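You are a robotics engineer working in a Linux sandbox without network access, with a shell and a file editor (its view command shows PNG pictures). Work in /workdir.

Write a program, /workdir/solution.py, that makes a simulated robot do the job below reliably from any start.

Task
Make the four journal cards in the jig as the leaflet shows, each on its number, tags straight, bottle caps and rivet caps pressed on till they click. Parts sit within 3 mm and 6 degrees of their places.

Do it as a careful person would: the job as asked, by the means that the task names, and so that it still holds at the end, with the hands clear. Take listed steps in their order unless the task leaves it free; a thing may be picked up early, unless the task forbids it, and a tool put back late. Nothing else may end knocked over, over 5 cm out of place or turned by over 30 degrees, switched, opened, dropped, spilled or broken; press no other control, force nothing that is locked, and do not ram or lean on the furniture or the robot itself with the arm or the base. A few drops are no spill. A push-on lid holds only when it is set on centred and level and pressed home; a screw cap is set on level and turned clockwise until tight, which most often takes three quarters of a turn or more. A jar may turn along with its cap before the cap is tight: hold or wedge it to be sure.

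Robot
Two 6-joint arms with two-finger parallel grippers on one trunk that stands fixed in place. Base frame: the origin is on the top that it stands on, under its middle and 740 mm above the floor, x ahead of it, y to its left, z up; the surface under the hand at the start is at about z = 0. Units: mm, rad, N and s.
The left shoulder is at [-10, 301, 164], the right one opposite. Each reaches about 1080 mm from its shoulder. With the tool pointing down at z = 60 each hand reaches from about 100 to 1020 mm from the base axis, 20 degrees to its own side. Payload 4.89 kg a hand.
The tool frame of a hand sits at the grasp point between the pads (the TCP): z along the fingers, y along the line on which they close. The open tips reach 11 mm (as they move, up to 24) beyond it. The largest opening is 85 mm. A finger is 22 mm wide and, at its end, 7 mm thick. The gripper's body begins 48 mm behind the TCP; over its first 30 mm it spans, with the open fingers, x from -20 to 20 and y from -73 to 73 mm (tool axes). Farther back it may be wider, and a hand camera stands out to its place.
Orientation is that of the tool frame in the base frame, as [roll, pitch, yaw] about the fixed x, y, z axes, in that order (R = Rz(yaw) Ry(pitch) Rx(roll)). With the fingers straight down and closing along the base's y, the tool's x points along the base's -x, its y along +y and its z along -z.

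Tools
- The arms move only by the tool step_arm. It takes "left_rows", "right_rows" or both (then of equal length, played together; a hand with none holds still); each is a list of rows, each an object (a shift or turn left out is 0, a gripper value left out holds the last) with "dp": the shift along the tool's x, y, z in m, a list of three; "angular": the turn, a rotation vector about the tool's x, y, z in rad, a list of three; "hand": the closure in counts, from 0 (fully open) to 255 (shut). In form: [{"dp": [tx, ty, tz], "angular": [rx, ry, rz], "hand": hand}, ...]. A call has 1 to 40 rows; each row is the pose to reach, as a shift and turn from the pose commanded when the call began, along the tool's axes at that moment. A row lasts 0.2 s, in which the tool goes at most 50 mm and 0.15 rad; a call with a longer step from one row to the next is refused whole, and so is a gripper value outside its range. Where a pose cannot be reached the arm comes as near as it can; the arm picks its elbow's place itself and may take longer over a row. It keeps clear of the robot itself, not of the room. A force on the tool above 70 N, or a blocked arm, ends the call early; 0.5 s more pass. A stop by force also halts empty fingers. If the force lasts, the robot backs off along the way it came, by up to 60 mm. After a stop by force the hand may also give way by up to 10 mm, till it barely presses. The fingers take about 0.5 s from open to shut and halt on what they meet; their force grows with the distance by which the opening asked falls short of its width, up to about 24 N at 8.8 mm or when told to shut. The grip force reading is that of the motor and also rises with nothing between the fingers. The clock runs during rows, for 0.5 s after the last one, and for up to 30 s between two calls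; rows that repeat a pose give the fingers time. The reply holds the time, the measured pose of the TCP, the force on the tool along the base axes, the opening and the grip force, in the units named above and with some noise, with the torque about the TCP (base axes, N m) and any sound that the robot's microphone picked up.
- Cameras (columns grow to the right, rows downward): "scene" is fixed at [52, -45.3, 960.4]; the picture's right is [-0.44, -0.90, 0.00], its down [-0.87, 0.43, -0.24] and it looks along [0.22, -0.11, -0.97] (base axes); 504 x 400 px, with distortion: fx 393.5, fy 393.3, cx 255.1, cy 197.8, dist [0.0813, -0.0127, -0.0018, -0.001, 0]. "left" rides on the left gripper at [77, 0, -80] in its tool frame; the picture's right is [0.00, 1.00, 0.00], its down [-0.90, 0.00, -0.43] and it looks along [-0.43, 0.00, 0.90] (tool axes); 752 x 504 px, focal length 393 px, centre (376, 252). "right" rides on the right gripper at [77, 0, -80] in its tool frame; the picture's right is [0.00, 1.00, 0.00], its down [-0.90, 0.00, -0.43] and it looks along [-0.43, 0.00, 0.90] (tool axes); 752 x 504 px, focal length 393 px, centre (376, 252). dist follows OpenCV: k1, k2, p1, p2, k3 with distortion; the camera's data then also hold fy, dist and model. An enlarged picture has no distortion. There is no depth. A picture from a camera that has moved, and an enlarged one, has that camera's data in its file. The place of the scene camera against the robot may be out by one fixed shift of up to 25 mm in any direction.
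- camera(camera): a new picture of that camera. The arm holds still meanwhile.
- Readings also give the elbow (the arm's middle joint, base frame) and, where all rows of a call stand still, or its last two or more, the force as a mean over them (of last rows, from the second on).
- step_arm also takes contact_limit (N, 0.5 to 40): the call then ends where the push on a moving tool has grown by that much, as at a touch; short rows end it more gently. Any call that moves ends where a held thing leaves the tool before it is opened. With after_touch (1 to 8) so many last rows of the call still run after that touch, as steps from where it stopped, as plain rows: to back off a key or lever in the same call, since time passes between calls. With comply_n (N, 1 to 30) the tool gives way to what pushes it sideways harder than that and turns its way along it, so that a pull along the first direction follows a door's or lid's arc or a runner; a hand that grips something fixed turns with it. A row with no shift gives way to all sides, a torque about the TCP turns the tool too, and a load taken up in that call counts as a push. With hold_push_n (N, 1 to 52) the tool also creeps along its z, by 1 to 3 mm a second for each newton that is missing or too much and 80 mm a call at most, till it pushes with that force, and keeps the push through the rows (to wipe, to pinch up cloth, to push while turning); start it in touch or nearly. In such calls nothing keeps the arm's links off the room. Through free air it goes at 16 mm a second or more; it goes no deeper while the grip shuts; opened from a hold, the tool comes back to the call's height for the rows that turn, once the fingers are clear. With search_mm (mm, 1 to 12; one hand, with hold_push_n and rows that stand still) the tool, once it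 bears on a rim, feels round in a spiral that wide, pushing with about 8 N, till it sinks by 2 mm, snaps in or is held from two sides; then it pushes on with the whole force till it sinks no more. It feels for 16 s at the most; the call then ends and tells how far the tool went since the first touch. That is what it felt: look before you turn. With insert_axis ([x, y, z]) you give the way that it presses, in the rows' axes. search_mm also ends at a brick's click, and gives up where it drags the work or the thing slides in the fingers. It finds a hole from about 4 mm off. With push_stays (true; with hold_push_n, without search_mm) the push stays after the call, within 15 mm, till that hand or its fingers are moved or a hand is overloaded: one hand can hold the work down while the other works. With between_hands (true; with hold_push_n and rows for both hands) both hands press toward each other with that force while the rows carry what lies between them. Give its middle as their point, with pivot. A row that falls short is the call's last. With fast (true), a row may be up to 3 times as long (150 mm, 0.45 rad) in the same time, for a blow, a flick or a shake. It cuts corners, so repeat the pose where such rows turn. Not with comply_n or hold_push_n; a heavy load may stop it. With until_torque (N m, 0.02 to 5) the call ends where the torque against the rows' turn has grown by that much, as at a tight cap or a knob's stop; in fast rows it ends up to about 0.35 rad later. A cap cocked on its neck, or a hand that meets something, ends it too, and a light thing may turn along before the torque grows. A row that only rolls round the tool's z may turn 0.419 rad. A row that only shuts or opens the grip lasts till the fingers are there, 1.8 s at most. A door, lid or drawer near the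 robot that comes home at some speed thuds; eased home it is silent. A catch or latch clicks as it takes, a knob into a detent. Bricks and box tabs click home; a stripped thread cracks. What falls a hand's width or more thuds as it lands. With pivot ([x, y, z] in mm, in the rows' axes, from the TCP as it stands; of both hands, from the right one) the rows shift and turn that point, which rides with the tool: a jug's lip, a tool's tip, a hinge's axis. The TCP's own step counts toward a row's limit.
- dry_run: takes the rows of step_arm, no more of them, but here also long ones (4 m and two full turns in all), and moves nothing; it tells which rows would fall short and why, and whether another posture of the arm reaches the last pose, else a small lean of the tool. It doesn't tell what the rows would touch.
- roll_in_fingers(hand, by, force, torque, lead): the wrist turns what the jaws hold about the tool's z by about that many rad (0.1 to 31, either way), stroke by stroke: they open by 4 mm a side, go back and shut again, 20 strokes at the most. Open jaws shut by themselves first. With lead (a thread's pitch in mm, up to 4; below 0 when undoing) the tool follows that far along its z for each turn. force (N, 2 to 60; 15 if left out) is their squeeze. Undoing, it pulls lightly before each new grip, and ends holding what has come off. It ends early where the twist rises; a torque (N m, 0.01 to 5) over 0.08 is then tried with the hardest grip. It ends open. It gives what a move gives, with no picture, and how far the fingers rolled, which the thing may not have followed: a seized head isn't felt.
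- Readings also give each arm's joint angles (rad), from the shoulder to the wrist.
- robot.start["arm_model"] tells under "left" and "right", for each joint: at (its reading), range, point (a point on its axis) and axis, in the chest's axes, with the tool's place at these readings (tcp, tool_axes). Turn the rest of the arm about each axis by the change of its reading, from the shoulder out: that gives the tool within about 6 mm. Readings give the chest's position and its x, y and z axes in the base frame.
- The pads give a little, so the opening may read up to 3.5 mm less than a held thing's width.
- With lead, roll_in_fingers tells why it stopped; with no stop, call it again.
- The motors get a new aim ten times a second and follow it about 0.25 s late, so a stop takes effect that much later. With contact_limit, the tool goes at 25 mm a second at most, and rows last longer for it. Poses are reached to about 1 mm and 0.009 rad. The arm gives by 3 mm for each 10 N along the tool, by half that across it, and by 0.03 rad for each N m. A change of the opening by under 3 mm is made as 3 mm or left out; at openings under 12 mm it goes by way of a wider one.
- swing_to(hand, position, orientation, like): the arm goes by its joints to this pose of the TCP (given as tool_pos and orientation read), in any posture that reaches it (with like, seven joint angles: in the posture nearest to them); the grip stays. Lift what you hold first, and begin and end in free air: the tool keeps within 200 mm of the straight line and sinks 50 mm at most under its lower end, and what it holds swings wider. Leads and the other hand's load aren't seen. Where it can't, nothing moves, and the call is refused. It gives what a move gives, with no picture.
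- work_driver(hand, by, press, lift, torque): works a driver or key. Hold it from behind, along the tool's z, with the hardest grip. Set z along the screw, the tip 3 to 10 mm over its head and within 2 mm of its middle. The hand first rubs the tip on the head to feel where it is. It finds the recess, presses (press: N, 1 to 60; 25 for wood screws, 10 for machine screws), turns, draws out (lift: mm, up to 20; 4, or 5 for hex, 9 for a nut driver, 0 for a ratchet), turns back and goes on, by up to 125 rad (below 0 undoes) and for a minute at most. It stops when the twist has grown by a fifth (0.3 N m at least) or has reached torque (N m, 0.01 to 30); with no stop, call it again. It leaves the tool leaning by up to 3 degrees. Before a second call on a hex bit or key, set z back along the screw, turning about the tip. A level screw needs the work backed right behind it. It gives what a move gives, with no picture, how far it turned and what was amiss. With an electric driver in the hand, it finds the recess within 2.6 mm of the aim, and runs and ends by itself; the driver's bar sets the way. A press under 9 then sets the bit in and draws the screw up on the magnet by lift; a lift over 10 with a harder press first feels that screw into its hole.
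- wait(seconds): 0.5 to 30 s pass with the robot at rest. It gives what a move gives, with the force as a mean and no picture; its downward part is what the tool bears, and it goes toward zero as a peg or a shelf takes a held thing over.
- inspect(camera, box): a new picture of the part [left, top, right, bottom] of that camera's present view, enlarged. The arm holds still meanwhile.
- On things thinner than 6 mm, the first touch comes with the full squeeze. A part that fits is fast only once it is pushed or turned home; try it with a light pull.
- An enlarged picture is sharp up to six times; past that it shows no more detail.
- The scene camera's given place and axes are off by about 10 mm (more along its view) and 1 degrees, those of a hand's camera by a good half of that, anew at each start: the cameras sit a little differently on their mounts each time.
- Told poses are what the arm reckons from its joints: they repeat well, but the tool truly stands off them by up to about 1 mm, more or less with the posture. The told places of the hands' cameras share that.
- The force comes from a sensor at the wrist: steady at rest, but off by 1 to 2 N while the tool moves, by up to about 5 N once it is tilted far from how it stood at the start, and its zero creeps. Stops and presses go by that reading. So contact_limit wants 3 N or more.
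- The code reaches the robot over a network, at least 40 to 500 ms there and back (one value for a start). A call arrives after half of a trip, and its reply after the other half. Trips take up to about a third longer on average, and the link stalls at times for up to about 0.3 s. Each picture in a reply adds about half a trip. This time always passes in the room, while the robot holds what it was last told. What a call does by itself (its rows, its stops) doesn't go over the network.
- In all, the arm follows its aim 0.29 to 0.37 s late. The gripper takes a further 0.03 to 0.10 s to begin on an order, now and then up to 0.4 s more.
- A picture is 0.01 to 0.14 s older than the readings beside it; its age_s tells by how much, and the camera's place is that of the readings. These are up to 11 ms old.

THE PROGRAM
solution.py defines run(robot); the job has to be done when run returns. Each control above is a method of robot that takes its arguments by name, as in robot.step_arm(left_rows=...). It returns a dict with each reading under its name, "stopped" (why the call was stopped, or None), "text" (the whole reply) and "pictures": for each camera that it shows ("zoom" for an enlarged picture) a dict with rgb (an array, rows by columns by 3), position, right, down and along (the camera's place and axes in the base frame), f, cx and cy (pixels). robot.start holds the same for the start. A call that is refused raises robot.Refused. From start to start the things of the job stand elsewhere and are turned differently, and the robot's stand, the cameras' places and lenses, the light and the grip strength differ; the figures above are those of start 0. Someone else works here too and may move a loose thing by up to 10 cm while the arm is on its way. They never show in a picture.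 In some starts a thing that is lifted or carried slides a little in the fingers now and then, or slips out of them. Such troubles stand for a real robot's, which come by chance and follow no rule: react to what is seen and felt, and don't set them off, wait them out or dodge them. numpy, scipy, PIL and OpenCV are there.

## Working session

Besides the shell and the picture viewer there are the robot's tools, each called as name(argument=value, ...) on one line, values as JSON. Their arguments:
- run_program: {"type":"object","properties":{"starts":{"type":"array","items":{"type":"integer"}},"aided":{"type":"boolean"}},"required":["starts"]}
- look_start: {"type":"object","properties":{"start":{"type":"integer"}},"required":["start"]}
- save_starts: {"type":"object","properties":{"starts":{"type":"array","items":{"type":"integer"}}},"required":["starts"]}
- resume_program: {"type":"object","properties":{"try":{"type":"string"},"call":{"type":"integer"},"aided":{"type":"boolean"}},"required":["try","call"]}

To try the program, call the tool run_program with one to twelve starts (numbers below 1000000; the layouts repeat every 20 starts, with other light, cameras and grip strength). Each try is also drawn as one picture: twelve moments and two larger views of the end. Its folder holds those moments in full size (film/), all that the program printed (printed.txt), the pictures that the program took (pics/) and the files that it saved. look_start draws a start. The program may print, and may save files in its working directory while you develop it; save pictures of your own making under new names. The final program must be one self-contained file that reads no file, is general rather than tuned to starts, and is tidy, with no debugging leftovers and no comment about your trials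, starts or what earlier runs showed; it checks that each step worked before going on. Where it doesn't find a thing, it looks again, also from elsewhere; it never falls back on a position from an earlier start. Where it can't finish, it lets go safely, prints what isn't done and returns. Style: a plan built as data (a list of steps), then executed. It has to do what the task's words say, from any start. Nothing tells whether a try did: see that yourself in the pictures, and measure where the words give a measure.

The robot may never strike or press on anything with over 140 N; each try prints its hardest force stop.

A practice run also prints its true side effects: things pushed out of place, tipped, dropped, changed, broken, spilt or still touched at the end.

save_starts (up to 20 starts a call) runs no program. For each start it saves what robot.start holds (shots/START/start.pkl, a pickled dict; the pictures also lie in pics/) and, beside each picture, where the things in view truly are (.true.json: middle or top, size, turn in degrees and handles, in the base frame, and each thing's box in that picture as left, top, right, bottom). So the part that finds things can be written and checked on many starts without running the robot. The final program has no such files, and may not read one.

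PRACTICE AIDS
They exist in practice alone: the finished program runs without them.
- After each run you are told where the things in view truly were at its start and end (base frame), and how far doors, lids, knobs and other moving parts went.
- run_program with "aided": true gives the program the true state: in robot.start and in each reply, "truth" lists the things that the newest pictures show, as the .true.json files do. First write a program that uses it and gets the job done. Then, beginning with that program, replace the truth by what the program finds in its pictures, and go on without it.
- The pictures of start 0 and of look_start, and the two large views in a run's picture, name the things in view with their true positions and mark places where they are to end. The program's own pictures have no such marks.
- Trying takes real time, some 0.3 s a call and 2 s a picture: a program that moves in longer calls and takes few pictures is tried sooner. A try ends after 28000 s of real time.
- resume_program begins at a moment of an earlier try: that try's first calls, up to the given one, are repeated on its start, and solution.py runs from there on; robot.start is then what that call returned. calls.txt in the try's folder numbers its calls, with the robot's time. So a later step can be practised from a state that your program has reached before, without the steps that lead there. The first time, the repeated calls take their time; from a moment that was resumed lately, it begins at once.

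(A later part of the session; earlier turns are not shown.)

```bash
cd /workdir && cat src/g_hold.py src/hh_plan.py
```

```text
# ---------------------------------------------------------------- ways to hold a part

@dataclass
class Handling:
    """How a kind of part is held and fitted; heights count from its foot."""
    width: float            # between the pads
    plays: tuple            # by how much more they open to come down over it, the best first
    squeeze: float          # by how much less they are told to open when they hold it
    headings: tuple         # of the hand against the part, in degrees
    pitch: int              # the step, in degrees, by which the part may be spun
    span: float             # half the length along which the pads have to bear
    bearing: tuple          # the heights at which they can bear
    depths: tuple           # to which the fingertips may go, the best first
    lying: float            # the foot's height where the part is laid out
    stand: list             # what it lies on there: rails or a peg, each as x, length and width
    lead: float             # how far above its seat it first meets the posts or guides
    engaged: float          # how far above its seat it is safe to let go
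    loose: float = 0.0      # how far above its seat it rests till it is pressed on
    places: tuple = (0,)    # where along its x it may be held, the best first
    room: float = 0.0       # for the fingertips below its seat
    tipped: tuple = ()      # the tilts at which it is set down on its way back to upright
    detour: float = 12.0    # the cost of laying it down on the way
    awkward: float = 30.0   # the cost of a grasp from which on dragging it clear is considered

    @property
    def spins(self):
        return [spun(angle * DEG) for angle in range(0, 360, self.pitch)]


HANDLING = {
    CARD: Handling(56, (12, 6), 4.5, (0, 180), 360, 5, (2.5,), (-3.5, 0, -6, 1), 17, [(-28, 8, 38), (28, 8, 38)],
                   5, 3.5, places=(0, -15, 15, -31, 31), room=7),
    DAISY: Handling(36.9, (10, 5), 4.5, (15,), 30, 4.9, (2.5,), (-2.6, -4, 0, -6, 1), 17, [(0, 16, 16)], 8, 5.5),
    CAP: Handling(29, (10, 5), 4.5, (0,), 30, 0, (2.2,), (-1.8, -4, 0, 1), 15, [(0, 18, 18)],
                  5, 3.8, 1.3, tipped=(60 * DEG, 66 * DEG)),
    TAG: Handling(18, (10, 5), 4.5, (0, 180), 360, 3, (0.5, 2.5), (-2.6, -4, 0, -6, 1), 17, [(0, 26, 8)],
                  8, 5.5, places=(-6, 3, 13, -12), tipped=(74 * DEG,)),
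    RIVET: Handling(13, (8,), 8, (0,), 10, 0, (0, 2, 4, 6.5), (0,), 4, [],
                    5, 3.8, 1.9, tipped=(np.pi / 2, 22 * DEG), detour=5, awkward=14)}
LEANS = np.array([0, 6, 12, 18, 24, 30, 37, 45, 53, 60]) * DEG
FLATTEST = 76 * DEG     # lean of a hand that sets a part down
TILT_COST = 20.0        # of leaving a part tilted by one radian
LIFT, HOVER = 9.0, 82.0


@dataclass(eq=False)
class Hold:
    tool: Pose              # in the part's frame
    before: float           # the part's tilt where it is picked up
    after: float            # and where it is set down
    grounded: bool          # whether the fingertips go down to the surface that it lies on
    cost: float
    width: float = 0.0      # of the part between the pads
    opening: float = 0.0    # of the fingers as they come down
    spin: float = 0.0       # of the tool round the part's axis, from the plane in which the part tips


def hovering(tool):
    """The pose, straight back from this one, in which the fingers clear all the parts."""
    return tool.shifted(tool.R[:, 2] * min(0, tool.p[2] - HOVER) / -tool.R[2, 2])


def tips_below(tool, width, level):
    """How far the fingertips reach below a level."""
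    return level - (tool @ [[side * PAD_WIDTH / 2, 0, tip_reach(width)] for side in (-1, 1)])[:, 2].min()


def purchase(way, tool, span):
    """How far from their edges the pads bear on a part."""
    points = tool.inverse() @ [[(x, 0, z) for x in (-span, span)] for z in way.bearing]
    inside = np.minimum(tip_reach(way.width) - points[..., 2], (PAD_WIDTH / 2 - np.abs(points[..., 0])) / 1.5)
    return inside.min(axis=1).max()


def shifts_of(kind, before, after, lean, depth):
    """The holds that differ only in where along the pads' ends the part sits."""
    way, holds = HANDLING[kind], []
    for shift in np.arange(-14.0, 15):
        axes = pointing(0, -lean if before else lean)
        tool = Pose([shift, 0, 0] - tip_reach(way.width) * axes[:, 2], axes)
        tool = kind.stance(before).inverse() @ tool.shifted(tips_below(tool, way.width, depth) * UP)
        grip, down = purchase(way, tool, way.span * (after == before)), kind.stance(after) @ tool
        drop = max(0, tips_below(down, way.width, 0)) if after != before else 0
        steepest = max(lean, np.pi - down.tilt)
        if grip > 0.4 and drop < 5 and steepest < FLATTEST:
            cost = steepest / DEG / 6 + 1.5 * max(0, 3.5 - grip) ** 2 - 0.05 * grip + 0.02 * abs(shift) + 0.3 * drop ** 2
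            holds.append(Hold(tool, before, after, depth >= 0, cost + TILT_COST * after))
    return holds


def variants(kind, hold):
    """A hold from all sides, at all places along the part, and with the fingers more or less open."""
    way, tipping = HANDLING[kind], hold.after != hold.before
    grips = [(way.width, place, heading * DEG, 3 * (place != way.places[0]) + abs(place - way.places[0]) / 15)
             for place in way.places for heading in way.headings]
    if kind is TAG and not tipping:
        grips += [(TAG.size[0], 0, (heading + skew) * DEG, 5 + abs(skew) / 2)
                  for heading in (90, 270) for skew in (0, 10, -10)]
    for (width, place, heading, cost), mirror, play in itertools.product(grips, (0, np.pi), way.plays):
        pads = Pose.flat(0, 0, tip_reach(way.width) - tip_reach(width), mirror)
        yield replace(hold, tool=Pose.flat(place, 0, 0, heading) @ hold.tool @ pads, spin=heading * tipping,
                      width=width, opening=width + play, cost=hold.cost + cost + 2 * (play < way.plays[0]))


def holds_of(kind):
    """The ways to hold a part, the best first; those that tip it toward upright come before those that do not."""
    way, holds = HANDLING[kind], []
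    for before, lean, (rank, depth) in itertools.product(kind.restings, LEANS, enumerate(way.depths)):
        for after in {min(before, tilt) for tilt in (before, *way.tipped)}:
            shifts = shifts_of(kind, before, after, lean, depth)
            if shifts:
                best = min(range(len(shifts)), key=lambda k: shifts[k].cost)
                for hold in shifts[best::-2] if kind is RIVET and not before else [shifts[best]]:
                    holds += variants(kind, replace(hold, cost=hold.cost + 1.2 * rank))
    return sorted(holds, key=lambda hold: hold.cost)


HOLDS = {kind: holds_of(kind) for kind in HANDLING}


# ---------------------------------------------------------------- choosing hand and hold

@dataclass
class Place:
    """Somewhere to set a part down."""
    pose: Pose
    cost: float = 0.0
    room: float = 0.0       # for the fingertips below it
    loose: float = 0.0      # how far above it the part comes to rest
    drop: float = 7.0       # from how high the part may be let go
    onward: dict = field(default_factory=dict)      # the costs of tipping it further from there, by its tilt


@dataclass
class Grasp:
    cost: float
    hand: Hand = None
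    hold: Hold = None
    goal: Pose = None       # the part's pose in the frame of its seat; None if it is laid down on the way
    picking: float = np.inf     # the share of the cost that comes of getting at the part
    haul: np.ndarray = None     # if it is not lifted: the way along which the shut fingertips drag it


class Planner:
    """Finds the ways in which the arms can get at the parts."""

    def __init__(self, cell):
        self.cell = cell
        self.tried = []
        self.blocked = []
        self.hauls = []

    @staticmethod
    def fingering(hold, tools, obstacles):
        """The cost of closing the fingers on a part in each of these poses; infinite where they do not fit."""
        balls = np.vstack([hand_balls(gap)[1] for gap in (hold.opening, hold.width)])
        distances = obstacles.distance(np.vstack([tool @ balls[:, :3] for tool in tools]))
        room = (distances.reshape(len(tools), -1) - balls[:, 3]).min(axis=1)
        if hold.grounded:
            return np.where(room > -1, 6 * (room > 2.5), np.inf)
        return np.where(room > 0.5, 3 * np.maximum(0, 1.8 - room), np.inf)

    def strain(self, hand, tools, gaps, without):
        """The cost of working in each of these poses; infinite where the arm does not fit."""
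        obstacles = self.cell.obstacles(hand, self.cell.near(tools[0].p, 260, without))
        room = np.full((2, len(tools)), np.inf)
        for gap, lift, share in [(gap, 2, 0) for gap in gaps] + [(gaps[0], LIFT, share) for share in (0, 0.35, 0.9)]:
            open_yet = np.flatnonzero((room[0] > 1) & (room[1] > -4))
            if len(open_yet):
                poses = [tools[k].shifted(lift * UP + share * (hovering(tools[k]).p - tools[k].p)) for k in open_yet]
                room[:, open_yet] = np.minimum(room[:, open_yet], hand.clearance(poses, gap, obstacles))
        fingers, rest = room
        cost = 3 * np.maximum(0, 2 - fingers) + np.maximum(0, 24 - rest) / 8 + 2 * np.maximum(0, -rest)
        return np.where((fingers > 1) & (rest > -4), cost + (hand is not self.cell.active) / 2, np.inf)

    def onward(self, part, place, tilt):
        """For each spin, the cost of getting at a part that lies tilted at a place, so as to tip it toward upright."""
        if tilt not in place.onward:
            holds = [hold for hold in HOLDS[part.kind] if hold.before == tilt > hold.after and hold.grounded != bool(place.room)]
            poses = [place.pose @ spin @ part.kind.stance(tilt) for spin in HANDLING[part.kind].spins]
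            costs = np.min([self.strain(hand, [pose @ hold.tool for pose in poses], (hold.opening,), part)
                            for hold in holds[:4] for hand in self.cell.hands if hand.aligned], axis=0)
            place.onward[tilt] = np.minimum(costs.min() if tilt == np.pi else costs, 15)
        return place.onward[tilt]

    def setting(self, hand, part, hold, place):
        """The tool poses that set a held part down at a place, one for each spin, and their costs."""
        down = part.kind.stance(hold.after) @ spun(-hold.spin) @ hold.tool
        lift = max(place.loose, tips_below(down, hold.width, -place.room))
        tools = [place.pose @ spin @ down.shifted(lift * UP) for spin in HANDLING[part.kind].spins]
        if lift > place.drop or place.room and 0 < hold.after < np.pi:
            return tools, np.full(len(tools), np.inf)
        costs = place.cost + self.strain(hand, tools, (hold.width + RELEASE,), part)
        return tools, costs + (self.onward(part, place, hold.after) if hold.after >= np.pi / 2 else 0)

    def best(self, part, places, limit, direct):
        """The cheapest grasp, under a limit, that gets a part to one of these places."""
        way, best = HANDLING[part.kind], Grasp(limit)
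        spins, weight = way.spins, 2 if direct else 1
        resting = min(part.kind.restings, key=lambda tilt: abs(tilt - part.pose.tilt))
        obstacles = Obstacles(self.cell.near(part.pose.p, 110, part))
        for hold in HOLDS[part.kind]:
            if weight * hold.cost + min(place.cost for place in places) >= best.cost:
                break
            if hold.before != resting or direct and resting:
                continue
            picks = [part.pose @ spin @ hold.tool for spin in spins]
            closing = weight * hold.cost + self.fingering(hold, picks, obstacles)
            if closing.min() >= best.cost:
                continue
            closing += [1.5 * sum(np.dot(tool.apart(other), [1, 30]) < 12 for other in self.tried) for tool in picks]
            for hand in (hand for hand in self.cell.hands if hand.aligned):
                picking = closing + self.strain(hand, picks, (hold.opening, hold.width), part)
                for place in places:
                    if picking.min() + place.cost >= best.cost:
                        break
                    puts, putting = self.setting(hand, part, hold, place)
                    first, last = (np.nan_to_num([hand.arm.joints(tool)[5] for tool in tools]) for tools in (picks, puts))
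                    costs = ((picking + 0.1 * np.abs(first - hand.angles[5]))[:, None] + putting
                             + 0.1 * np.abs(first[:, None] - last) - 0.5 * np.eye(len(spins)))
                    i, j = np.unravel_index(costs.argmin(), costs.shape)
                    if costs[i, j] < best.cost:
                        best = Grasp(costs[i, j], hand, replace(hold, tool=spins[i] @ hold.tool, spin=hold.spin + spins[i].yaw),
                                     spins[j] @ spins[i].inverse() if direct else None, picking[i])
        return best

    def direct(self, part, seat, limit):
        way = HANDLING[part.kind]
        return self.best(part, [Place(seat, 0, way.room, way.loose, way.engaged - 1.2)], limit, True)

    def spots(self, part, seat):
        """Free places from which a part could go on to its seat, the best first."""
        cell, kind = self.cell, part.kind
        spots = [Place(pose @ spun(angle), room=7) for other, pose in cell.stands if other is kind
                 for angle in ((0,) if kind.round else (0, np.pi))]
        grid = [Pose.flat(x, seat.p[1] + y, 0, -np.pi / 2) for x in range(150, 490, 20) for y in range(-240, 300, 30)]
        others = Obstacles([*cell.tall, *cell.solids(part)[1:]], (np.array([hand.arm.base for hand in cell.hands]), 170))
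        room = others.distance(np.array([pose.p + 4 * UP for pose in grid])) - kind.radius
        for pose in sorted(itertools.compress(grid, room > 22), key=lambda pose: np.linalg.norm(pose.p - seat.p)):
            if all(np.linalg.norm(pose.p - spot.pose.p) > 90 for spot in spots if not spot.room):
                spots.append(Place(pose))
        taken = [(thing.pose.p, thing.kind.radius) for thing in cell.loose if thing is not part]
        taken += [(point, 0) for point in self.blocked]
        spots = [spot for spot in spots
                 if all(np.hypot(*(spot.pose.p - point)[:2]) > min(radius, 25) + min(kind.radius, 25) + 5 for point, radius in taken)]
        for spot in spots:
            spot.cost = self.direct(Thing(kind, spot.pose), seat, 6 if kind is RIVET else 30).cost
        return sorted(spots, key=lambda spot: spot.cost)

    def outlets(self, part):
        """The ways along which a part can slide to where it lies flat and is easy to get at, with their costs."""
        cell, rim = self.cell, part.pose @ part.kind.rims[[0, -1], ::2, :3].reshape(-1, 3)
        foot = at_height(part.middle, rim[:, 2].min())
        solids, bases = cell.near(foot, 200, part), (np.array([hand.arm.base for hand in cell.hands]), 170)
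        below = [solid for solid in solids if solid.pose.p[2] + solid.size[2] < foot[2] + 2] or [TABLE]
        floor, others = Obstacles(below), Obstacles([*cell.tall, *(s for s in solids if s not in below)], bases)
        headings = np.arange(8) * np.pi / 4 if part.kind.round else part.pose.yaw + np.array([0, np.pi])
        axes = [pointing(heading, lean * DEG) for heading in headings for lean in (0, 12, 24)]
        needed, outlets = np.minimum(2, others.distance(rim) - 0.7), []
        for direction in (turn(angle * DEG)[:, 0] for angle in range(0, 360, 15)):
            repeats = sum(np.linalg.norm(start - foot) < 15 and way @ direction > 0.7 * np.linalg.norm(way)
                          for start, way in self.hauls)
            for length in (20, 40, 60, 80, 100, 120):
                if any((others.distance(rim + (length - back) * direction) < needed).any() for back in range(0, 20, 4)):
                    break
                way = length * direction
                shadow = (rim + way) * [1, 1, 0] + foot[2] * UP
                overhang = floor.distance(shadow) > 2
                free = others.distance(shadow + UP).min()
                askew = overhang.any() != overhang.all() or free < 3
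                tips = foot + way + 3 * UP
                tools = [Pose(tips - tip_reach(0) * R[:, 2] + PAD_WIDTH / 2 * abs(R[2, 0]) * UP, R) for R in axes]
                gaps = HANDLING[part.kind].width + 8,
                cost = min(self.strain(hand, tools, gaps, part).min() for hand in cell.hands if hand.aligned)
                cost = min(cost, 12) + length / 40 + max(0, 20 - free) / 3
                outlets.append((cost + 6 * askew + 4 * overhang.any() + 6 * repeats, way))
        return sorted(outlets, key=lambda outlet: outlet[0])[:12]

    def touches(self, hand, part, ways):
        """Steep poses that put the lowest edge of the shut fingertips on a part and have room along these ways."""
        highest = (part.pose @ part.kind.rims[..., :3])[..., 2].max()
        top = at_height(part.middle, min(highest, part.middle[2] + part.kind.height / 2 / abs(np.cos(part.pose.tilt))))
        tips = np.array(list(itertools.product((-11, 11), (-PAD_THICKNESS, PAD_THICKNESS), [tip_reach(0)])))
        obstacles = self.cell.obstacles(hand, self.cell.near(top, 260, part) + solids_of(part)[1:])
        dice = np.random.default_rng(len(self.tried))
        angles = dice.uniform([-np.pi, 0, -np.pi], [np.pi, LEANS[-1], np.pi], (1200, 3))
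        for spread in (0.2, 0.1, 0.05, 0.0):
            tools = []
            angles[:, 1] = np.clip(angles[:, 1], 0, LEANS[-1])
            for heading, lean, roll in angles:
                axes = pointing(heading, lean) @ turn(roll)
                weights = np.exp(-tips @ axes[2] / 1.5)
                tools.append(Pose(top - axes @ np.average(tips, axis=0, weights=weights), axes))
            fingers, rest = np.min([hand.clearance([tool.shifted(way + 2 * UP) for tool in tools], 0, obstacles)
                                    for way in ways], axis=0)
            order = np.argsort(5 * angles[:, 1] - np.minimum(np.minimum(8 * fingers, rest), 25))[:30]
            angles = np.repeat(angles[order], 10, axis=0) + dice.normal(0, spread, (300, 3))
        return [tools[k] for k in order]

    def haul(self, part):
        """The grasp in which the shut fingertips press on a part in a nook and drag it out."""
        best, outlets = Grasp(np.inf), self.outlets(part)
        for hand in (hand for hand in self.cell.hands if hand.aligned and outlets):
            touches = [tool for shares in ((0,), (0, 0.5, 1))
                       for tool in self.touches(hand, part, np.outer(shares, outlets[0][1]))]
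            for cost, way in outlets:
                tools = [tool.shifted(-1.5 * way / np.linalg.norm(way)) for tool in touches]
                costs = cost + np.max([self.strain(hand, [tool.shifted(share * way) for tool in tools], (0,), part)
                                       for share in (0, 0.3, 0.6, 1)], axis=0)
                if costs.min() < best.cost:
                    hold = Hold(part.pose.inverse() @ tools[costs.argmin()], part.pose.tilt, part.pose.tilt, False, 0)
                    best = Grasp(costs.min(), hand, hold, haul=way)
        return best

    def choose(self, part, seat):
        """The grasp that takes a part to its seat or, if that is awkward, to a spot on the way."""
        way = HANDLING[part.kind]
        grasp = self.direct(part, seat, way.detour + 6)
        if grasp.hand is None:
            spots = self.spots(part, seat)
            relay = self.best(part, spots, np.inf, False) if spots else Grasp(np.inf)
            awkwardness = relay.picking - TILT_COST * part.pose.tilt
            if awkwardness > way.awkward:
                haul = self.haul(part)
                relay = haul if haul.cost + way.awkward / 2 < awkwardness else relay
            grasp = self.direct(part, seat, relay.cost + way.detour) if relay.haul is None else relay
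            grasp = grasp if grasp.hand else relay
        if grasp.hand is None:
            part.rough, part.put_off = True, part.put_off + 1
            raise Trouble(f'neither hand can get at the {part}')
        return grasp

    def landing(self, hand, seat):
        """The tool pose in which the held part is best laid down."""
        options = [option for spot in self.spots(hand.load, seat)
                   for option in zip(*self.setting(hand, hand.load, hand.hold, spot)) if np.isfinite(option[1])]
        if not options:
            raise Trouble(f'there is no free spot for the {hand.load}')
        return min(options, key=lambda option: option[1] + 0.3 * hand.effort(option[0]))[0]

    def presser(self, part, seat):
        """The hand and the pose in which its shut fingertips rest on a cap that is home."""
        options = []
        for hand, lean in itertools.product(self.cell.hands, (0, 6, -6, 12, -12)):
            axes = [pointing(heading * DEG, lean * DEG) for heading in range(0, 360, 15)]
            tools = [Pose(seat @ [0, 0, part.kind.height] - tip_reach(0) * R[:, 2], R) for R in axes]
            options += [(cost + abs(lean) + 0.3 * hand.effort(tool), hand, tool)
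                        for cost, tool in zip(self.strain(hand, tools, (0,), part), tools) if np.isfinite(cost)]
        if not options:
            raise Trouble(f'neither hand can press the {part}')
        return min(options, key=lambda option: option[0])[1:]
```

```bash
cd /workdir && cat src/d_room.py src/f_hand.py
```

```text
# ---------------------------------------------------------------- obstacles

@dataclass(eq=False)
class Solid:
    """A box or upright cylinder; its pose sits in the middle of its foot."""
    pose: Pose
    size: tuple
    round: bool = False


def block(low, high):
    low, high = np.array(low, float), np.array(high, float)
    return Solid(Pose(at_height((low + high) / 2, low[2])), high - low)


def solids_of(thing):
    """The solids that a thing is made of."""
    pose, kind = thing.pose, thing.kind
    solids = [Solid(pose, kind.size, kind.round)]
    if kind is CARD:
        solids += [Solid(pose @ Pose.flat(*post, CARD.height), POST_SIZE, True) for post in (DAISY_POST, TAG_POST)]
    if kind is POCKET:
        for sx, sy in itertools.product((-1, 1), repeat=2):
            solids += [Solid(pose @ Pose.flat(sx * 40.4, sy * 30.3, 0), (15.8, 3.6, GUIDE_HEIGHT)),
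                       Solid(pose @ Pose.flat(sx * 46.4, sy * 24.3, 0), (3.8, 15.6, GUIDE_HEIGHT))]
    return solids


def beyond(one, two):
    """The signed distance from a square corner, given those from its two faces."""
    return np.sqrt(np.maximum(one, 0) ** 2 + np.maximum(two, 0) ** 2) + np.minimum(np.maximum(one, two), 0)


class Obstacles:
    """Distances to a set of solids and balls."""

    def __init__(self, solids, balls=None):
        axes, half = np.array([s.pose.R for s in solids]), np.array([s.size for s in solids], float) / 2
        middles = np.array([s.pose @ [0, 0, s.size[2] / 2] for s in solids])
        self.axes = axes.transpose(2, 0, 1).astype(np.float32)
        self.origin = np.einsum('sj,sjk->ks', middles, axes)[..., None].astype(np.float32)
        self.bend = (half[:, :1] * [[s.round] for s in solids]).astype(np.float32)
        self.half = half.T[..., None].astype(np.float32)
        self.balls = balls

    def distance(self, points):
        x, y, z = np.abs(self.axes @ points.T.astype(np.float32) - self.origin) - self.half
        solid = beyond(beyond(x + self.bend, y + self.bend) - self.bend, z).min(axis=0)
        return np.minimum(solid, (cdist(points, self.balls[0]) - self.balls[1]).min(axis=1)) if self.balls else solid



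# ---------------------------------------------------------------- a hand

MARGINS = {'arm': 8, 'wrist': 8, 'body': 3, 'fingers': 0}
STIFFNESS = 3.0         # of the arm along the tool, in N/mm
ARM_GAP = 26.0          # that the robot keeps between a hand and an arm
SHUFFLES = np.random.default_rng(0).uniform(-1, 1, (90, 6)) * [12, 12, 12, 0.05, 0.05, 0.05]


def vantage(axes, point, distance, ahead, aside=0.0):
    """The tool pose whose camera sees a point from that far, at those angles to the tool's z."""
    ray = np.array([-np.tan(ahead), np.tan(aside), 1])
    return Pose(point - axes @ (distance * ray / np.linalg.norm(ray) + CAMERA_MOUNT.p), axes)


def line(start, end, step):
    distance, angle = start.apart(end)
    count = 1 + int(max(distance / step, angle / 0.1))
    return [start.toward(end, k / count) for k in range(1, count + 1)]


class Hand:
    """One arm with its gripper and camera."""

    def __init__(self, robot, side):
        self.robot, self.side = robot, side
        self.arm = Linkage(robot.start['arm_model'][side], robot.start['chest position'])
        self.lens = robot.start['pictures'][side]
        self.home = Pose(self.arm.base + [140, -np.sign(self.arm.base[1]) * WRIST_SIDE, 396], pointing(0))
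        self.correction, self.aligned = Pose(np.zeros(3)), False
        self.white = np.ones(3)
        self.load, self.hold = None, None
        self.heard = ''
        self.take_readings(robot.start)
        self.aim, self.trail = self.pose, []

    def take_readings(self, reply):
        self.pose = Pose(np.array(reply[f'{self.side}_tool_pos'], float),
                         Rotation.from_euler('xyz', reply[f'{self.side}_orientation']).as_matrix())
        self.angles = np.delete(np.array(reply[f'{self.side}_joint angles'], float), 2)
        self.force = np.array(reply[f'{self.side}_force'], float)
        self.gap = reply[f'{self.side}_finger_gap']
        self.heard += str(reply.get('heard', ''))

    # ---- moving

    def play(self, poses, gap=None, **limits):
        """Run through poses, one row each; tells why the robot stopped early, if it did."""
        for first in range(0, len(poses), 40):
            path = [self.aim] + poses[first:first + 40]
            steps = [self.aim.inverse() @ pose for pose in path[1:]]
            rows = [{'dp': (step.p / 1000).tolist(), 'angular': rotvec(step.R).tolist()} for step in steps]
            if gap is not None:
                rows[0]['hand'] = int(np.clip(round(255 * (1 - gap / OPEN)), 0, 255))
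            try:
                reply = self.robot.step_arm(**{f'{self.side}_rows': rows}, **limits)
            except self.robot.Refused as refusal:
                raise Trouble(f'a move was refused: {refusal}') from refusal
            self.take_readings(reply)
            self.aim = path[-1]
            if reply['stopped']:
                passed = [pose for one, two in zip(path, path[1:]) for pose in [one] + line(one, two, 0.3)]
                self.aim = min(passed, key=lambda pose: np.dot(pose.apart(self.pose), [1, 100]))
                return reply['stopped']
        return None

    def follow(self, poses, gap=None):
        """Run through poses in free air and make sure that the hand got there."""
        stop = self.play(poses + poses[-1:], gap)
        distance, angle = self.pose.apart(poses[-1])
        self.check_grip()
        if stop or distance > 1.6 or angle > 0.012:
            self.aim = self.pose
            if stop or distance > 15 or angle > 0.06:
                raise Trouble(f'the {self.side} arm did not get to its pose ({stop or "out of reach"})')
            self.play(line(self.aim, poses[-1], 20) + poses[-1:])

    def settle(self, target, tolerance=0.45):
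        """Go straight to a pose and correct the aim till the hand is there."""
        self.follow(line(self.aim, target, 15))
        for _ in range(4):
            error = target.p - self.pose.p
            if np.hypot(error[0], error[1]) <= tolerance:
                return
            self.aim = self.aim.shifted(-0.7 * error)
            self.play([target, target])

    def feel(self, stops, limit, step=1.5):
        """Creep through poses; tells whether something was touched on the way."""
        poses = [pose for one, two in zip([self.aim] + stops, stops) for pose in line(one, two, step)]
        stop = self.play(poses, contact_limit=limit)
        self.check_grip()
        if not stop and self.pose.apart(stops[-1])[0] > limit / 2 + 1:
            self.aim = self.pose
            raise Trouble(f'the {self.side} arm does not reach down there')
        return bool(stop)

    def rise(self):
        """Lift the fingers a little, if the arm lets them, and draw them back till they clear all the parts."""
        if self.aim.p[2] < HOVER - 3:
            start = self.aim.shifted(LIFT * UP)
            try:
                self.follow(line(self.aim, start, 5) + line(start, hovering(start), 14))
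            except Trouble:
                self.check_grip()
                self.follow(line(self.aim, hovering(self.aim), 8))

    def grip(self, gap):
        self.play([self.aim] * 3, gap)

    @property
    def carried(self):
        """The pose of the part in the fingers."""
        return self.pose @ self.hold.tool.inverse()

    def check_grip(self):
        if self.load and self.gap < self.hold.width - 3:
            raise Dropped(f'the {self.load} is not in the fingers')

    # ---- planning

    def clearance(self, poses, gap, obstacles):
        """The least room, in each pose, round the fingers and round the rest of the arm."""
        result = np.full((2, len(poses)), -np.inf)
        angles = np.array([self.arm.joints(pose) for pose in poses])
        within = np.isfinite(angles[:, 0])
        if not within.any():
            return result
        balls = self.arm.balls(angles[within], gap)
        room = {'joints': 200 * self.arm.slack(angles[within]) - 12}
        for name, margin in MARGINS.items():
            centres, radii = balls[name]
            distance = obstacles.distance(centres.reshape(-1, 3)).reshape(len(centres), -1)
            room[name] = (distance - radii).min(axis=1) - margin
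        for one, two in itertools.product(('body', 'fingers'), ('column', 'arm')):
            between = np.linalg.norm(balls[one][0][:, :, None] - balls[two][0][:, None], axis=3)
            room[one, two] = (between - balls[one][1][:, None] - balls[two][1]).min(axis=(1, 2)) - ARM_GAP - 4
        result[:, within] = room.pop('fingers'), np.min(list(room.values()), axis=0)
        return result

    def effort(self, pose):
        """How far the joints have to turn to a pose."""
        return np.abs(self.arm.joints(pose) - self.angles).max()

    def bulk(self, pose, margin=0.0):
        """Centres and radii of balls over the whole arm with the tool in a pose."""
        balls = self.arm.balls(self.arm.joints(pose), self.gap).values()
        return np.vstack([centres[0] for centres, _ in balls]), np.concatenate([radii for _, radii in balls]) + margin

    def leg(self, start, end, level):
        """Poses from one to another as the joints would go or, if level, swinging evenly round the base."""
        ends = np.array([self.arm.joints(start), self.arm.joints(end)])
        one, two = start.p - self.arm.base, end.p - self.arm.base
        sweep = wrap(np.arctan2(two[1], two[0]) - np.arctan2(one[1], one[0]))
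        two = turn(-sweep) @ two
        count = 1 + int(np.abs(ends[1] - ends[0]).max() / 0.12)
        while True:
            shares = np.arange(1, count + 1) / count
            poses = self.arm.poses(ends[0] + shares[:, None] * (ends[1] - ends[0]))
            if level:
                poses = [Pose(self.arm.base + turn(t * sweep) @ (one + t * (two - one)), pose.R)
                         for t, pose in zip(shares, poses)]
            steps = np.max([a.apart(b) for a, b in zip([start] + poses, poses)], axis=0)
            excess = np.max(steps / [28 if self.load else 42, 0.13])
            if excess <= 1:
                return poses
            count = 1 + int(count * excess)

    def retreat(self, pose, gap, obstacles):
        """Small steps from a pose, each into more room, till there is enough or no more to be had."""
        poses, room = [pose], self.clearance([pose], gap, obstacles).min()
        while room < 10:
            options = [poses[-1] @ nudge(twist) for twist in SHUFFLES]
            rooms = self.clearance(options, gap, obstacles).min(axis=0)
            if rooms.max() <= room + 0.3:
                break
            poses, room = poses + [options[rooms.argmax()]], rooms.max()
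        return poses

    def route(self, goal, gap, obstacles):
        """Poses that lead to a goal clear of everything, or None."""
        if self.clearance([goal], gap, obstacles).min() < -9:
            return None
        leaving, arriving = (self.retreat(pose, gap, obstacles) for pose in (self.aim, goal))
        middle = self.link(leaving[-1], arriving[-1], gap, obstacles)
        return middle and leaving[1:] + middle + arriving[-2::-1]

    def link(self, start, goal, gap, obstacles):
        """Free poses from a start to a goal, by way of other stops if need be; or None."""
        stops = [start, goal, self.home]
        for pose in stops[:2]:
            inward = at_height(self.arm.base - pose.p, 0)
            ways = -pose.R[:, 2], UP, inward / np.linalg.norm(inward), [1, 0, 0], [0, -np.sign(pose.p[1]), 0]
            stops += [pose.shifted(np.multiply(way, length)) for way in ways for length in (70, 180)]
            stops += [Pose(np.array([350, 0.8 * pose.p[1] + y, z]), pointing(other.yaw + np.pi))
                      for other in stops[:2] for y in (0, 0.3 * self.arm.base[1]) for z in (130, 320)]
        stops += self.trail
        room = self.clearance(stops, gap, obstacles).min(axis=0)
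        needed = min(8, *(room[:2] - 1))
        if not np.isfinite(needed):
            return None
        stops = [stop for stop, free in zip(stops, room >= needed) if free]
        angles = np.array([self.arm.joints(stop) for stop in stops])
        lengths, legs = 1 + cdist(angles, angles), {}
        while True:
            before = dijkstra(lengths, indices=1, return_predecessors=True)[1]
            poses, at = [], 0
            if before[at] < 0:
                return None
            while at != 1:
                hop = at, before[at]
                if hop not in legs:
                    tries = (self.leg(stops[hop[0]], stops[hop[1]], level) for level in (True, False))
                    legs[hop] = next((leg for leg in tries if self.clearance(leg, gap, obstacles).min() >= needed), None)
                if not legs[hop]:
                    lengths[hop] = lengths[hop[::-1]] = np.inf
                    break
                poses, at = poses + poses[-1:] + legs[hop], hop[1]
            else:
                return poses

    # ---- looking

    def hidden(self, pose, points, solids):
        """The share of the points that the arm or these solids hide from the camera."""
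        shares = np.linspace(0.03, 0.6, 12)[:, None, None]
        rays = (points + shares * (pose @ CAMERA_MOUNT.p - points)).reshape(-1, 3)
        return (Obstacles(solids, self.bulk(pose)).distance(rays).reshape(len(shares), -1) < 0).any(axis=0).mean()

    def blockers(self, pose):
        """The parts of the gripper that are in front of the camera."""
        tip, half = tip_reach(self.gap), self.gap / 2
        boxes = [block((-21, -76, tip - 110), (21, 76, tip - 62))]
        for side in (-1, 1):
            for inner, outer, width, back, front in ((0, 14, 13, 40, -2), (-1, 24, 15, 52, 30), (-1, 45, 19, 64, 46)):
                low, high = sorted((side * (half + inner), side * (half + outer)))
                boxes.append(block((-width, low, tip - back), (width, high, tip - front)))
        return [Solid(pose @ box.pose, box.size) for box in boxes]

    def shoot(self, points=None):
        """A picture enlarged to take in these points, or the whole view."""
        size = np.array(self.lens['rgb'].shape[1::-1], float)
        middle, half = size / 2, size / 2
        if points is not None:
            local = (self.pose @ CAMERA_MOUNT @ self.correction).inverse() @ points
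            pixels = self.lens['f'] * local[:, :2] / np.maximum(local[:, 2:], 1) + [self.lens['cx'], self.lens['cy']]
            low, high = np.clip(pixels.min(axis=0), 0, size), np.clip(pixels.max(axis=0), 0, size)
            half = size / 2 * np.clip(((high - low) / size).max(), 1 / 6, 1)
            middle = np.clip((low + high) / 2, half, size - half)
        box = [int(round(v)) for v in (*(middle - half), *(middle + half))]
        picture = self.robot.inspect(camera=self.side, box=box)['pictures']['zoom']
        load = [Solid(self.carried @ Pose(-2 * UP), np.add(self.load.kind.size, 4))] if self.load else []
        return Shot(picture, self, self.blockers(self.pose), load)
```

```bash
cd /workdir && cat src/e_shot.py
```

```text
# ---------------------------------------------------------------- pictures

class Shot:
    """A picture of a hand camera, with what stood in front of that camera."""

    def __init__(self, picture, hand, blockers, load=()):
        self.rgb = np.asarray(picture['rgb'], np.float32)
        self.tone = cv2.GaussianBlur(np.sqrt(self.rgb + 4), (0, 0), 0.7)
        axes = np.array([picture[name] for name in ('right', 'down', 'along')], float).T
        self.told = Pose(np.array(picture['position'], float), Rotation.from_matrix(axes).as_matrix())
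        self.focal = picture['f']
        self.middle = np.array([picture['cx'], picture['cy']]) - 0.5
        self.hand, self.blockers, self.load = hand, blockers, load
        self.noise = np.median(np.linalg.norm(self.tone[:, 2:] - self.tone[:, :-2], axis=2)) / 2

    @property
    def pose(self):
        return self.told @ self.hand.correction

    def project(self, points):
        local = self.pose.inverse() @ points
        return self.middle + self.focal * local[..., :2] / np.maximum(local[..., 2:], 1)

    def pixel_size(self, point):
        return (self.pose.inverse() @ point)[..., 2] / self.focal

    def shows(self, points, blockers=()):
        """Which points lie in the picture with nothing known in front of them."""
        pixels = self.project(points)
        free = ((pixels > 2) & (pixels < np.array(self.rgb.shape[1::-1]) - 3)).all(axis=-1)
        for solid in [*self.blockers, *blockers]:
            into = solid.pose.inverse()
            eye = into @ self.pose.p
            rays = into @ points - eye + 1e-9
            half = np.array(solid.size) / 2
            low, high = (half * [-1, -1, 0] - eye) / rays, (half * [1, 1, 2] - eye) / rays
            enters, leaves = np.minimum(low, high).max(axis=-1), np.maximum(low, high).min(axis=-1)
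            free &= (enters > leaves) | (enters > 1) | (leaves < 0)
        return free

    @staticmethod
    def read(image, pixels):
        pixels = pixels.astype(np.float32)
        flat = pixels.reshape(len(pixels), -1, 2)
        values = cv2.remap(image, flat[..., 0], flat[..., 1], cv2.INTER_LINEAR, borderMode=cv2.BORDER_REPLICATE)
        return values.reshape(*pixels.shape[:-1], 3)

    def colours(self, points):
        return self.read(self.rgb, self.project(points))

    def patch(self, plane, half, cell):
        """The picture laid on a plane (rows along its x, columns along its y), and where that holds."""
        x, y = (np.arange(-round(h / cell), round(h / cell) + 1) * cell for h in half)
        points = plane @ np.stack(np.meshgrid(x, y, [0.0], indexing='ij'), axis=-1)[:, :, 0]
        blur = 0.4 * cell / max(self.pixel_size(plane.p), 1e-3)
        image = cv2.GaussianBlur(self.rgb, (0, 0), min(blur, 8)) if blur > 0.6 else self.rgb
        free = self.shows(points[::3, ::3]).astype(np.uint8)
        free = cv2.erode(cv2.resize(free, (len(y), len(x)), interpolation=cv2.INTER_NEAREST), np.ones((5, 5)))
        return self.read(image, self.project(points)), free > 0

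    def grain(self, plane, half, cell):
        """Directions of the edges on a plane, as complex numbers with twice their angle."""
        image, free = self.patch(plane, half, cell)
        tone = cv2.GaussianBlur(np.sqrt(image + 4), (0, 0), 0.7)
        slope = np.gradient(tone, axis=0) + 1j * np.gradient(tone, axis=1)
        power = (np.abs(slope) ** 2).sum(axis=2)
        floor = 6 * np.median(power[free]) + 0.002 if free.any() else 1
        return ndimage.gaussian_filter((slope ** 2).sum(axis=2) / (power + floor) * free, 0.6), free

    def outline(self, kind, pose):
        """The edges of a thing that face this camera, in the thing's frame."""
        eye = pose.inverse() @ self.pose.p
        if kind.period:
            rays = kind.rims[..., :3] - eye
            outward = np.cross(kind.rims[..., 3:], UP)
            outermost = np.argmax((rays * outward).sum(axis=2) / np.abs(rays[..., 2]), axis=0)
            rim = kind.rims[outermost, np.arange(len(outermost))]
            return np.vstack([kind.marks, rim[rim[:, 2] < kind.height]])
        cloud = kind.rims[..., :3].reshape(-1, 3)
        pixels = self.project(pose @ cloud)
        hull = cv2.convexHull(pixels.astype(np.float32), returnPoints=False)[:, 0]
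        hull = np.append(hull, hull[0])
        way = np.cumsum([0, *np.linalg.norm(np.diff(pixels[hull], axis=0), axis=1)])
        stops = np.linspace(0, way[-1], 97)
        places = np.stack([np.interp(stops, way, axis) for axis in cloud[hull].T], axis=1)
        along = places[2::2] - places[:-2:2]
        rim = np.hstack([places[1::2], along / (np.linalg.norm(along, axis=1, keepdims=True) + 1e-9)])
        return np.vstack([rim, kind.marks])

    def trace(self, thing, offset, reach, blockers=()):
        """Find a thing's edges near where its pose, shifted by an offset, puts them.

        Gives the points, the way across the edge at each (square to the line of sight),
        how far along that way the edge shows, and how clearly.
        """
        pose = thing.pose.shifted(offset)
        edges = self.outline(thing.kind, pose)
        blockers = blockers if thing is self.hand.load else [*blockers, *self.load]
        edges = edges[self.shows(pose @ edges[:, :3], blockers)]
        if len(edges) < 3:
            return np.empty((0, 3)), np.empty((0, 3)), np.empty(0), np.empty(0)
        seen = self.pose.inverse() @ pose
        places, along = seen @ edges[:, :3], edges[:, 3:] @ seen.R.T
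        across = np.cross(along, places)
        across /= np.linalg.norm(across, axis=1, keepdims=True)
        pixel = places[:, 2].mean() / self.focal
        blur = max(0.7 * pixel, reach / 8, 0.06)
        steps = np.arange(-round(2 * reach / blur) - 5, round(2 * reach / blur) + 6) * blur / 2
        points = (places[:, None, None] + steps[:, None, None] * across[:, None, None]
                  + np.linspace(-0.4, 0.4, 5)[:, None] * along[:, None, None])
        profile = self.read(self.tone, self.middle + self.focal * points[..., :2] / points[..., 2:]).mean(axis=2)
        rise = np.linalg.norm(ndimage.gaussian_filter1d(profile, 2, axis=1, order=1, mode='nearest'), axis=2)
        peaks = (rise >= np.roll(rise, 1, axis=1)) & (rise >= np.roll(rise, -1, axis=1))
        merit = np.sqrt(rise) * peaks * np.exp(-(steps / reach) ** 2)
        best, row = 1 + np.argmax(merit[:, 1:-1], axis=1), np.arange(len(edges))
        before, at, after = rise[row, best - 1], rise[row, best], rise[row, best + 1]
        shift = np.clip(0.5 * (before - after) / (before - 2 * at + after - 1e-9), -1, 1)
        contrast = 5 * at * peaks[row, best]
        clarity = contrast ** 2 / (contrast ** 2 + (0.15 + 2 * self.noise) ** 2)
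        return thing.pose @ edges[:, :3], across @ self.pose.R.T, steps[best] + shift * blur / 2, clarity


def seek(shot, kind, centre, reach, cell, yaws=None, count=1, stances=(spun(0),)):
    """The likeliest poses, with their scores, of a thing near centre and at its height, in any of these stances."""
    if yaws is None:
        yaws = np.linspace(0, kind.period, 1 + int(kind.period * kind.radius / cell / 2.5), endpoint=False)
    poses = [stance @ spun(yaw) for stance in stances for yaw in yaws]
    eye, outlines = shot.pose.p - centre, []
    for pose in poses:
        edges = kind.marks if len(kind.marks) else shot.outline(kind, pose.shifted(centre))
        rays = pose @ [edges[:, :3], edges[:, :3] + 0.1 * edges[:, 3:]] - eye
        outlines.append((eye + rays * (kind.height - eye[2]) / rays[..., 2:])[..., :2] / cell)
    size = int(np.abs(outlines).max()) + 2
    grain, _ = shot.grain(Pose(centre + kind.height * UP), np.broadcast_to(reach, 2) + size * cell, cell)
    grain = np.dstack([grain.real, grain.imag]).astype(np.float32)
    scores = []
    for places, ahead in outlines:
        doubled = 2 * np.arctan2(*(ahead - places).T[::-1]) + np.pi
        template = np.zeros((2 * size + 1, 2 * size + 1, 2), np.float32)
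        np.add.at(template, tuple(np.round(places).astype(int).T + size), np.stack([np.cos(doubled), np.sin(doubled)], 1))
        scores.append(cv2.matchTemplate(grain, template, cv2.TM_CCORR) / len(places))
    score = np.max(scores, axis=0)
    peaks = np.argwhere(score == ndimage.maximum_filter(score, int(min(kind.size[:2]) / cell / 2) * 2 + 1))
    peaks = sorted(map(tuple, peaks), key=lambda peak: -score[peak])[:count]
    return [(poses[np.argmax([one[peak] for one in scores])]
             .shifted(centre + at_height((peak - (np.array(score.shape) - 1) / 2) * cell, 0)), score[peak])
            for peak in peaks]


LEVEL = (5, 5, 0, 0, 0, 0.2)
UPRIGHT = (5, 5, 8, 0, 0, 0.2)
TILTED = (5, 5, 0, 0.15, 0.15, 0.2)
LOOSE = (5, 5, 8, 0.15, 0.15, 0.2)
LEANINGS = [[Pose(np.zeros(3), rot(turn(direction) @ [0, tilt * DEG, 0])) for tilt in (11, 22, 33, 44)]
            for direction in np.arange(8) * np.pi / 4]


def nudge(twist):
    return Pose(twist[:3], rot(twist[3:]))


def fit(thing, shots, slack, reach=2.0, blockers=(), play=0.0):
    """Move a thing till its edges lie on those in the shots; gives the share of them that was found.

    slack is how far the thing may be out, along and about the base axes, and play is how far
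    the first of two shots may disagree with the second.
    """
    stiffness, moved = (np.array([*slack, play, play, play]) + 1e-6) ** -2, np.zeros(9)
    finest = max(0.4, *(shot.pixel_size(thing.top) for shot in shots))
    for span in [*np.geomspace(max(reach, 2 * finest), finest, 5), finest]:
        rows, gaps, weights, shares = [], [], [], []
        for shot in shots:
            earlier = shot is not shots[-1]
            points, across, gap, clarity = shot.trace(thing, earlier * moved[6:], span, blockers)
            rows.append(np.hstack([across, np.cross(points - thing.middle, across), earlier * across]))
            gaps.append(gap)
            weights.append(clarity * 20 / (20 + len(gap)))
            shares.append(np.sum(clarity * (np.abs(gap) < 0.7 * span)) / max(len(gap), 24))
        rows, gaps, weights = np.vstack(rows), np.concatenate(gaps), np.concatenate(weights)
        step = np.zeros(9)
        for width in span * np.array([1, 0.6, 0.45, 0.4]):
            trust = weights / (1 + ((gaps - rows @ step) / width) ** 2) ** 2 / (0.3 * span) ** 2
            step = np.linalg.solve(rows.T * trust @ rows + np.diag(stiffness),
                                   rows.T @ (trust * gaps) - moved * stiffness)
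        moved += step
        thing.pose = Pose(thing.middle + step[:3], rot(step[3:6])) @ thing.pose.shifted(-thing.middle)
    return min(shares) * np.exp(-moved[6:] @ moved[6:] / 3.0 ** 2)


def read_digit(shot, plane, half):
    """The digit printed round a plane's origin, and how well it matches."""
    x, y = np.meshgrid((np.arange(32) - 15.5) / 16 * half[0], (23.5 - np.arange(48)) / 24 * half[1])
    if not shot.shows(plane @ np.dstack([x, y, 0 * x])[::8, ::8]).all():
        return None, 0
    matches = []
    for dx, dy in itertools.product(np.arange(-3, 4) * 0.7, repeat=2):
        light = shot.colours(plane @ np.dstack([x + dx, y + dy, 0 * x])).max(axis=2)
        ink = -np.minimum(light, np.percentile(light, 60)).reshape(12, 4, 8, 4).mean(axis=(1, 3)).ravel()
        ink = (ink - ink.mean()) / (ink.std() + 1)
        for digit, drawing in DIGITS.items():
            model = np.array(['.+#'.index(c) for c in drawing.replace(' ', '')])
            matches.append((np.mean(ink * (model - model.mean())) / model.std(), digit))
    return max(matches)[::-1]


def read_number(shot, thing, place, half):
    """Label a thing by its digit and turn its frame so that the digit is upright; gives the match."""
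    readings = [(read_digit(shot, pose @ Pose.flat(*place, thing.kind.height), half), pose)
                for pose in (thing.pose, thing.pose @ spun(np.pi))]
    (thing.label, match), thing.pose = max(
        readings, key=lambda reading: reading[0][1] + 0.1 * np.cos(reading[1].yaw + np.pi / 2))
    return match


def find_jig(shot):
    """The rough pose of the blue plate in a wide picture, or None."""
    plane, half, cell = Pose.flat(400, 0, PLATE.height), np.array([400, 900]), 3
    image, free = shot.patch(plane, half, cell)
    blue = ndimage.binary_closing(free & (image[..., 2] > 1.3 * image[..., 0] + 10))
    labels, count = ndimage.label(blue)
    for label in 1 + np.argsort(-np.bincount(labels.ravel())[1:])[:3]:
        middle, size, angle = cv2.minAreaRect(np.argwhere(labels == label).astype(np.float32))
        if np.allclose(sorted(size, reverse=True), np.divide(PLATE.size[:2], cell), rtol=0.13):
            yaw = angle * DEG + (size[0] < size[1]) * np.pi / 2
            place = (np.array(middle) - (np.array(blue.shape) - 1) / 2) * cell
            return plane @ Pose.flat(*place, 0, wrap(yaw + np.pi / 2, np.pi) - np.pi / 2)
    return None


def find_border(shot, guess, reach, length, ends):
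    """Where the wood of the table meets something paler, near a guess whose x points at that thing.

    With ends, wood is to show again past both ends of the border. Gives its pose and contrast.
    """
    cell, band = 2, 5
    template = np.ones((2 * band, round(length / cell) + 6 * band * ends), np.float32)
    template[band:, 3 * band * ends:template.shape[1] - 3 * band * ends] = -1
    half = np.add(reach, np.multiply(template.shape, cell / 2))
    best = (0, guess)
    for turns in (np.arange(-12, 13, 2), np.arange(-1.5, 2, 0.5)):
        for plane in [Pose(guess.p, best[1].R @ turn(angle * DEG)) for angle in turns]:
            image, free = shot.patch(plane, half, cell)
            wood = (image[..., 0] - image[..., 2]) / (image[..., 0] + image[..., 2] + 10)
            wood = (np.clip(wood - (np.percentile(wood[free], 85) - 0.2), -0.15, 0.15) * free if free.any() else 0 * wood)
            score = cv2.matchTemplate(wood.astype(np.float32), template, cv2.TM_CCORR) / template.size / 0.15
            peak = np.unravel_index(score.argmax(), score.shape)
            if score[peak] > best[0]:
                best = (score[peak], plane @ Pose.flat(*(peak - (np.array(score.shape) - 1) / 2) * cell, 0))
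    return best[::-1]


def align_camera(hand, shots, jig):
    """Find how a camera sits on its mount, and where the pockets are, from shots taken all round them.

    Gives the root mean square of what is left over.
    """
    sightings = []
    for shot in shots:
        yaws = jig.pose.yaw + np.arange(-5, 6) * DEG
        seen = Thing(POCKETS, seek(shot, POCKETS, jig.pose.p, 24, 1.5, yaws)[0][0])
        if fit(seen, [shot], LOOSE, 3) > 0.4:
            points = POCKETS.marks[::4, :3]
            points = points[shot.shows(seen.pose @ points)]
            sightings.append((shot.told, points, shot.pose.inverse() @ (seen.pose @ points)))
    if len(sightings) < 4:
        return np.inf

    def unpack(x):
        return nudge(x[:6]), jig.pose @ Pose.flat(x[6], x[7], 0, x[8])

    def misses(x):
        correction, pose = unpack(x)
        result = [0.2 * x[:6] / [10, 10, 10, 0.01, 0.01, 0.01]]
        for told, points, local in sightings:
            model = (told @ correction).inverse() @ (pose @ points)
            result.append((model[:, :2] * local[:, 2:] / model[:, 2:] - local[:, :2]).ravel())
        return np.concatenate(result)

    solution = optimize.least_squares(misses, np.zeros(9), x_scale='jac', loss='soft_l1', f_scale=0.3)
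    hand.correction, jig.pose = unpack(solution.x)
    return np.sqrt(np.mean(solution.fun ** 2))


def tint(shot, thing, radius, x=0.0):
    """The colours, white balanced, on what shows of a circle on top of a thing."""
    points = thing.pose @ ring(radius, thing.kind.height, x, 24)[:, :3]
    shown = shot.shows(points)
    return shot.colours(points[shown] if shown.any() else points) / shot.hand.white + 0.01


def sheen(shot, rivet):
    """The colours all over a rivet cap, however it lies."""
    upright = Thing(RIVET, Pose(rivet.middle - 8 * UP))
    return np.vstack([tint(shot, upright, radius) for radius in (0.8, 2, 3.2, 4.4)])


def mirrored(shot, tag):
    """Whether the word on a tag shows mirrored: its small letters then fill the upper strip, not the lower one."""
    upper, lower = (shot.colours(tag.pose @ [(x, side * y, TAG.height) for x in np.arange(-4, 11, 0.25)
                                             for y in (2, 2.5, 3)])[:, 1].mean() for side in (1, -1))
    return upper < 0.92 * lower


def recognise(shot, thing):
    """Whether a thing has the looks of its kind; cards and daisies get their label."""
    if thing.kind is CARD:
        return read_number(shot, thing, *CARD_DIGIT) > 0.6
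    if thing.kind is DAISY:
        colour = np.median(tint(shot, thing, 9), axis=0)
        thing.label = min(DAISY_COLOURS, key=lambda name: np.linalg.norm(colour / colour[0] - DAISY_COLOURS[name]))
        thing.pose = thing.pose @ spun(wrap(thing.pose.yaw, DAISY.period) - thing.pose.yaw - np.pi / 2)
        return True
    if thing.kind is CAP:
        disc, skirt = (np.median(tint(shot, thing, radius), axis=0) for radius in (4, 9.5))
        return disc[2] < 0.5 * disc[0] and skirt[2] > 1.2 * skirt[0]
    if thing.kind is CAP.back:
        red, green, blue = np.vstack([tint(shot, thing, radius) for radius in (5.5, 8, 11)]).T
        return np.mean((blue > 1.3 * green) & (green < 1.6 * red)) > 0.7
    if thing.kind in TAG.faces:
        eyelet, body = (np.median(tint(shot, thing, radius, TAG_HOLE), axis=0) for radius in (4, 6.2))
        return (eyelet[1] < 0.66 * eyelet[0] and 0.7 < body[1] / body[0] < 1.05
                and mirrored(shot, thing) == (thing.kind is TAG.back))
    red, green, blue = sheen(shot, thing).T
    return np.mean(green - blue > 0.37 * red) > (0.5 if thing.rough else 0.75)


def identify(trial, part, shots):
    """Whether a fitted shape is a part's: it lies just as that part did, or else it has the right looks."""
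    if trial.kind is part.kind and part.kind.period and not part.rough:
        trial.pose = trial.pose.spun_toward(part.pose, part.kind.period)
        if np.dot(trial.pose.apart(part.pose), [1, 40]) < 4:
            return True
    return any(recognise(shot, trial) for shot in shots[::-1])


def spot(shot, kind, centre, reach, leaning=False):
    """The parts of a kind that a shot shows near centre and at about its height, the clearest first."""
    found, cell = [], 1.5 if kind is CARD else 1.0
    for pose, score in seek(shot, kind, centre, reach, cell, count=8, stances=sum(LEANINGS, []) if leaning else [spun(0)]):
        if score > 0.28:
            (pose, _), = seek(shot, kind, pose.p, 4, 0.7 * cell, [0], stances=[Pose(np.zeros(3), pose.R)])
            thing = Thing(kind, pose, rough=True)
            if leaning:
                fit(thing, [shot], LOOSE, max(3, kind.radius / 7))
            share, light = fit(thing, [shot], LOOSE if leaning else LEVEL, 2 + leaning), sheen(shot, thing)[:, 1]
            dull = kind is RIVET and light.max() < 1.45 * np.percentile(light, 15)
            if share > (0.62 if dull or leaning else 0.45) and thing.pose.tilt < 44 * DEG and recognise(shot, thing):
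                found.append(thing)
    return found
```

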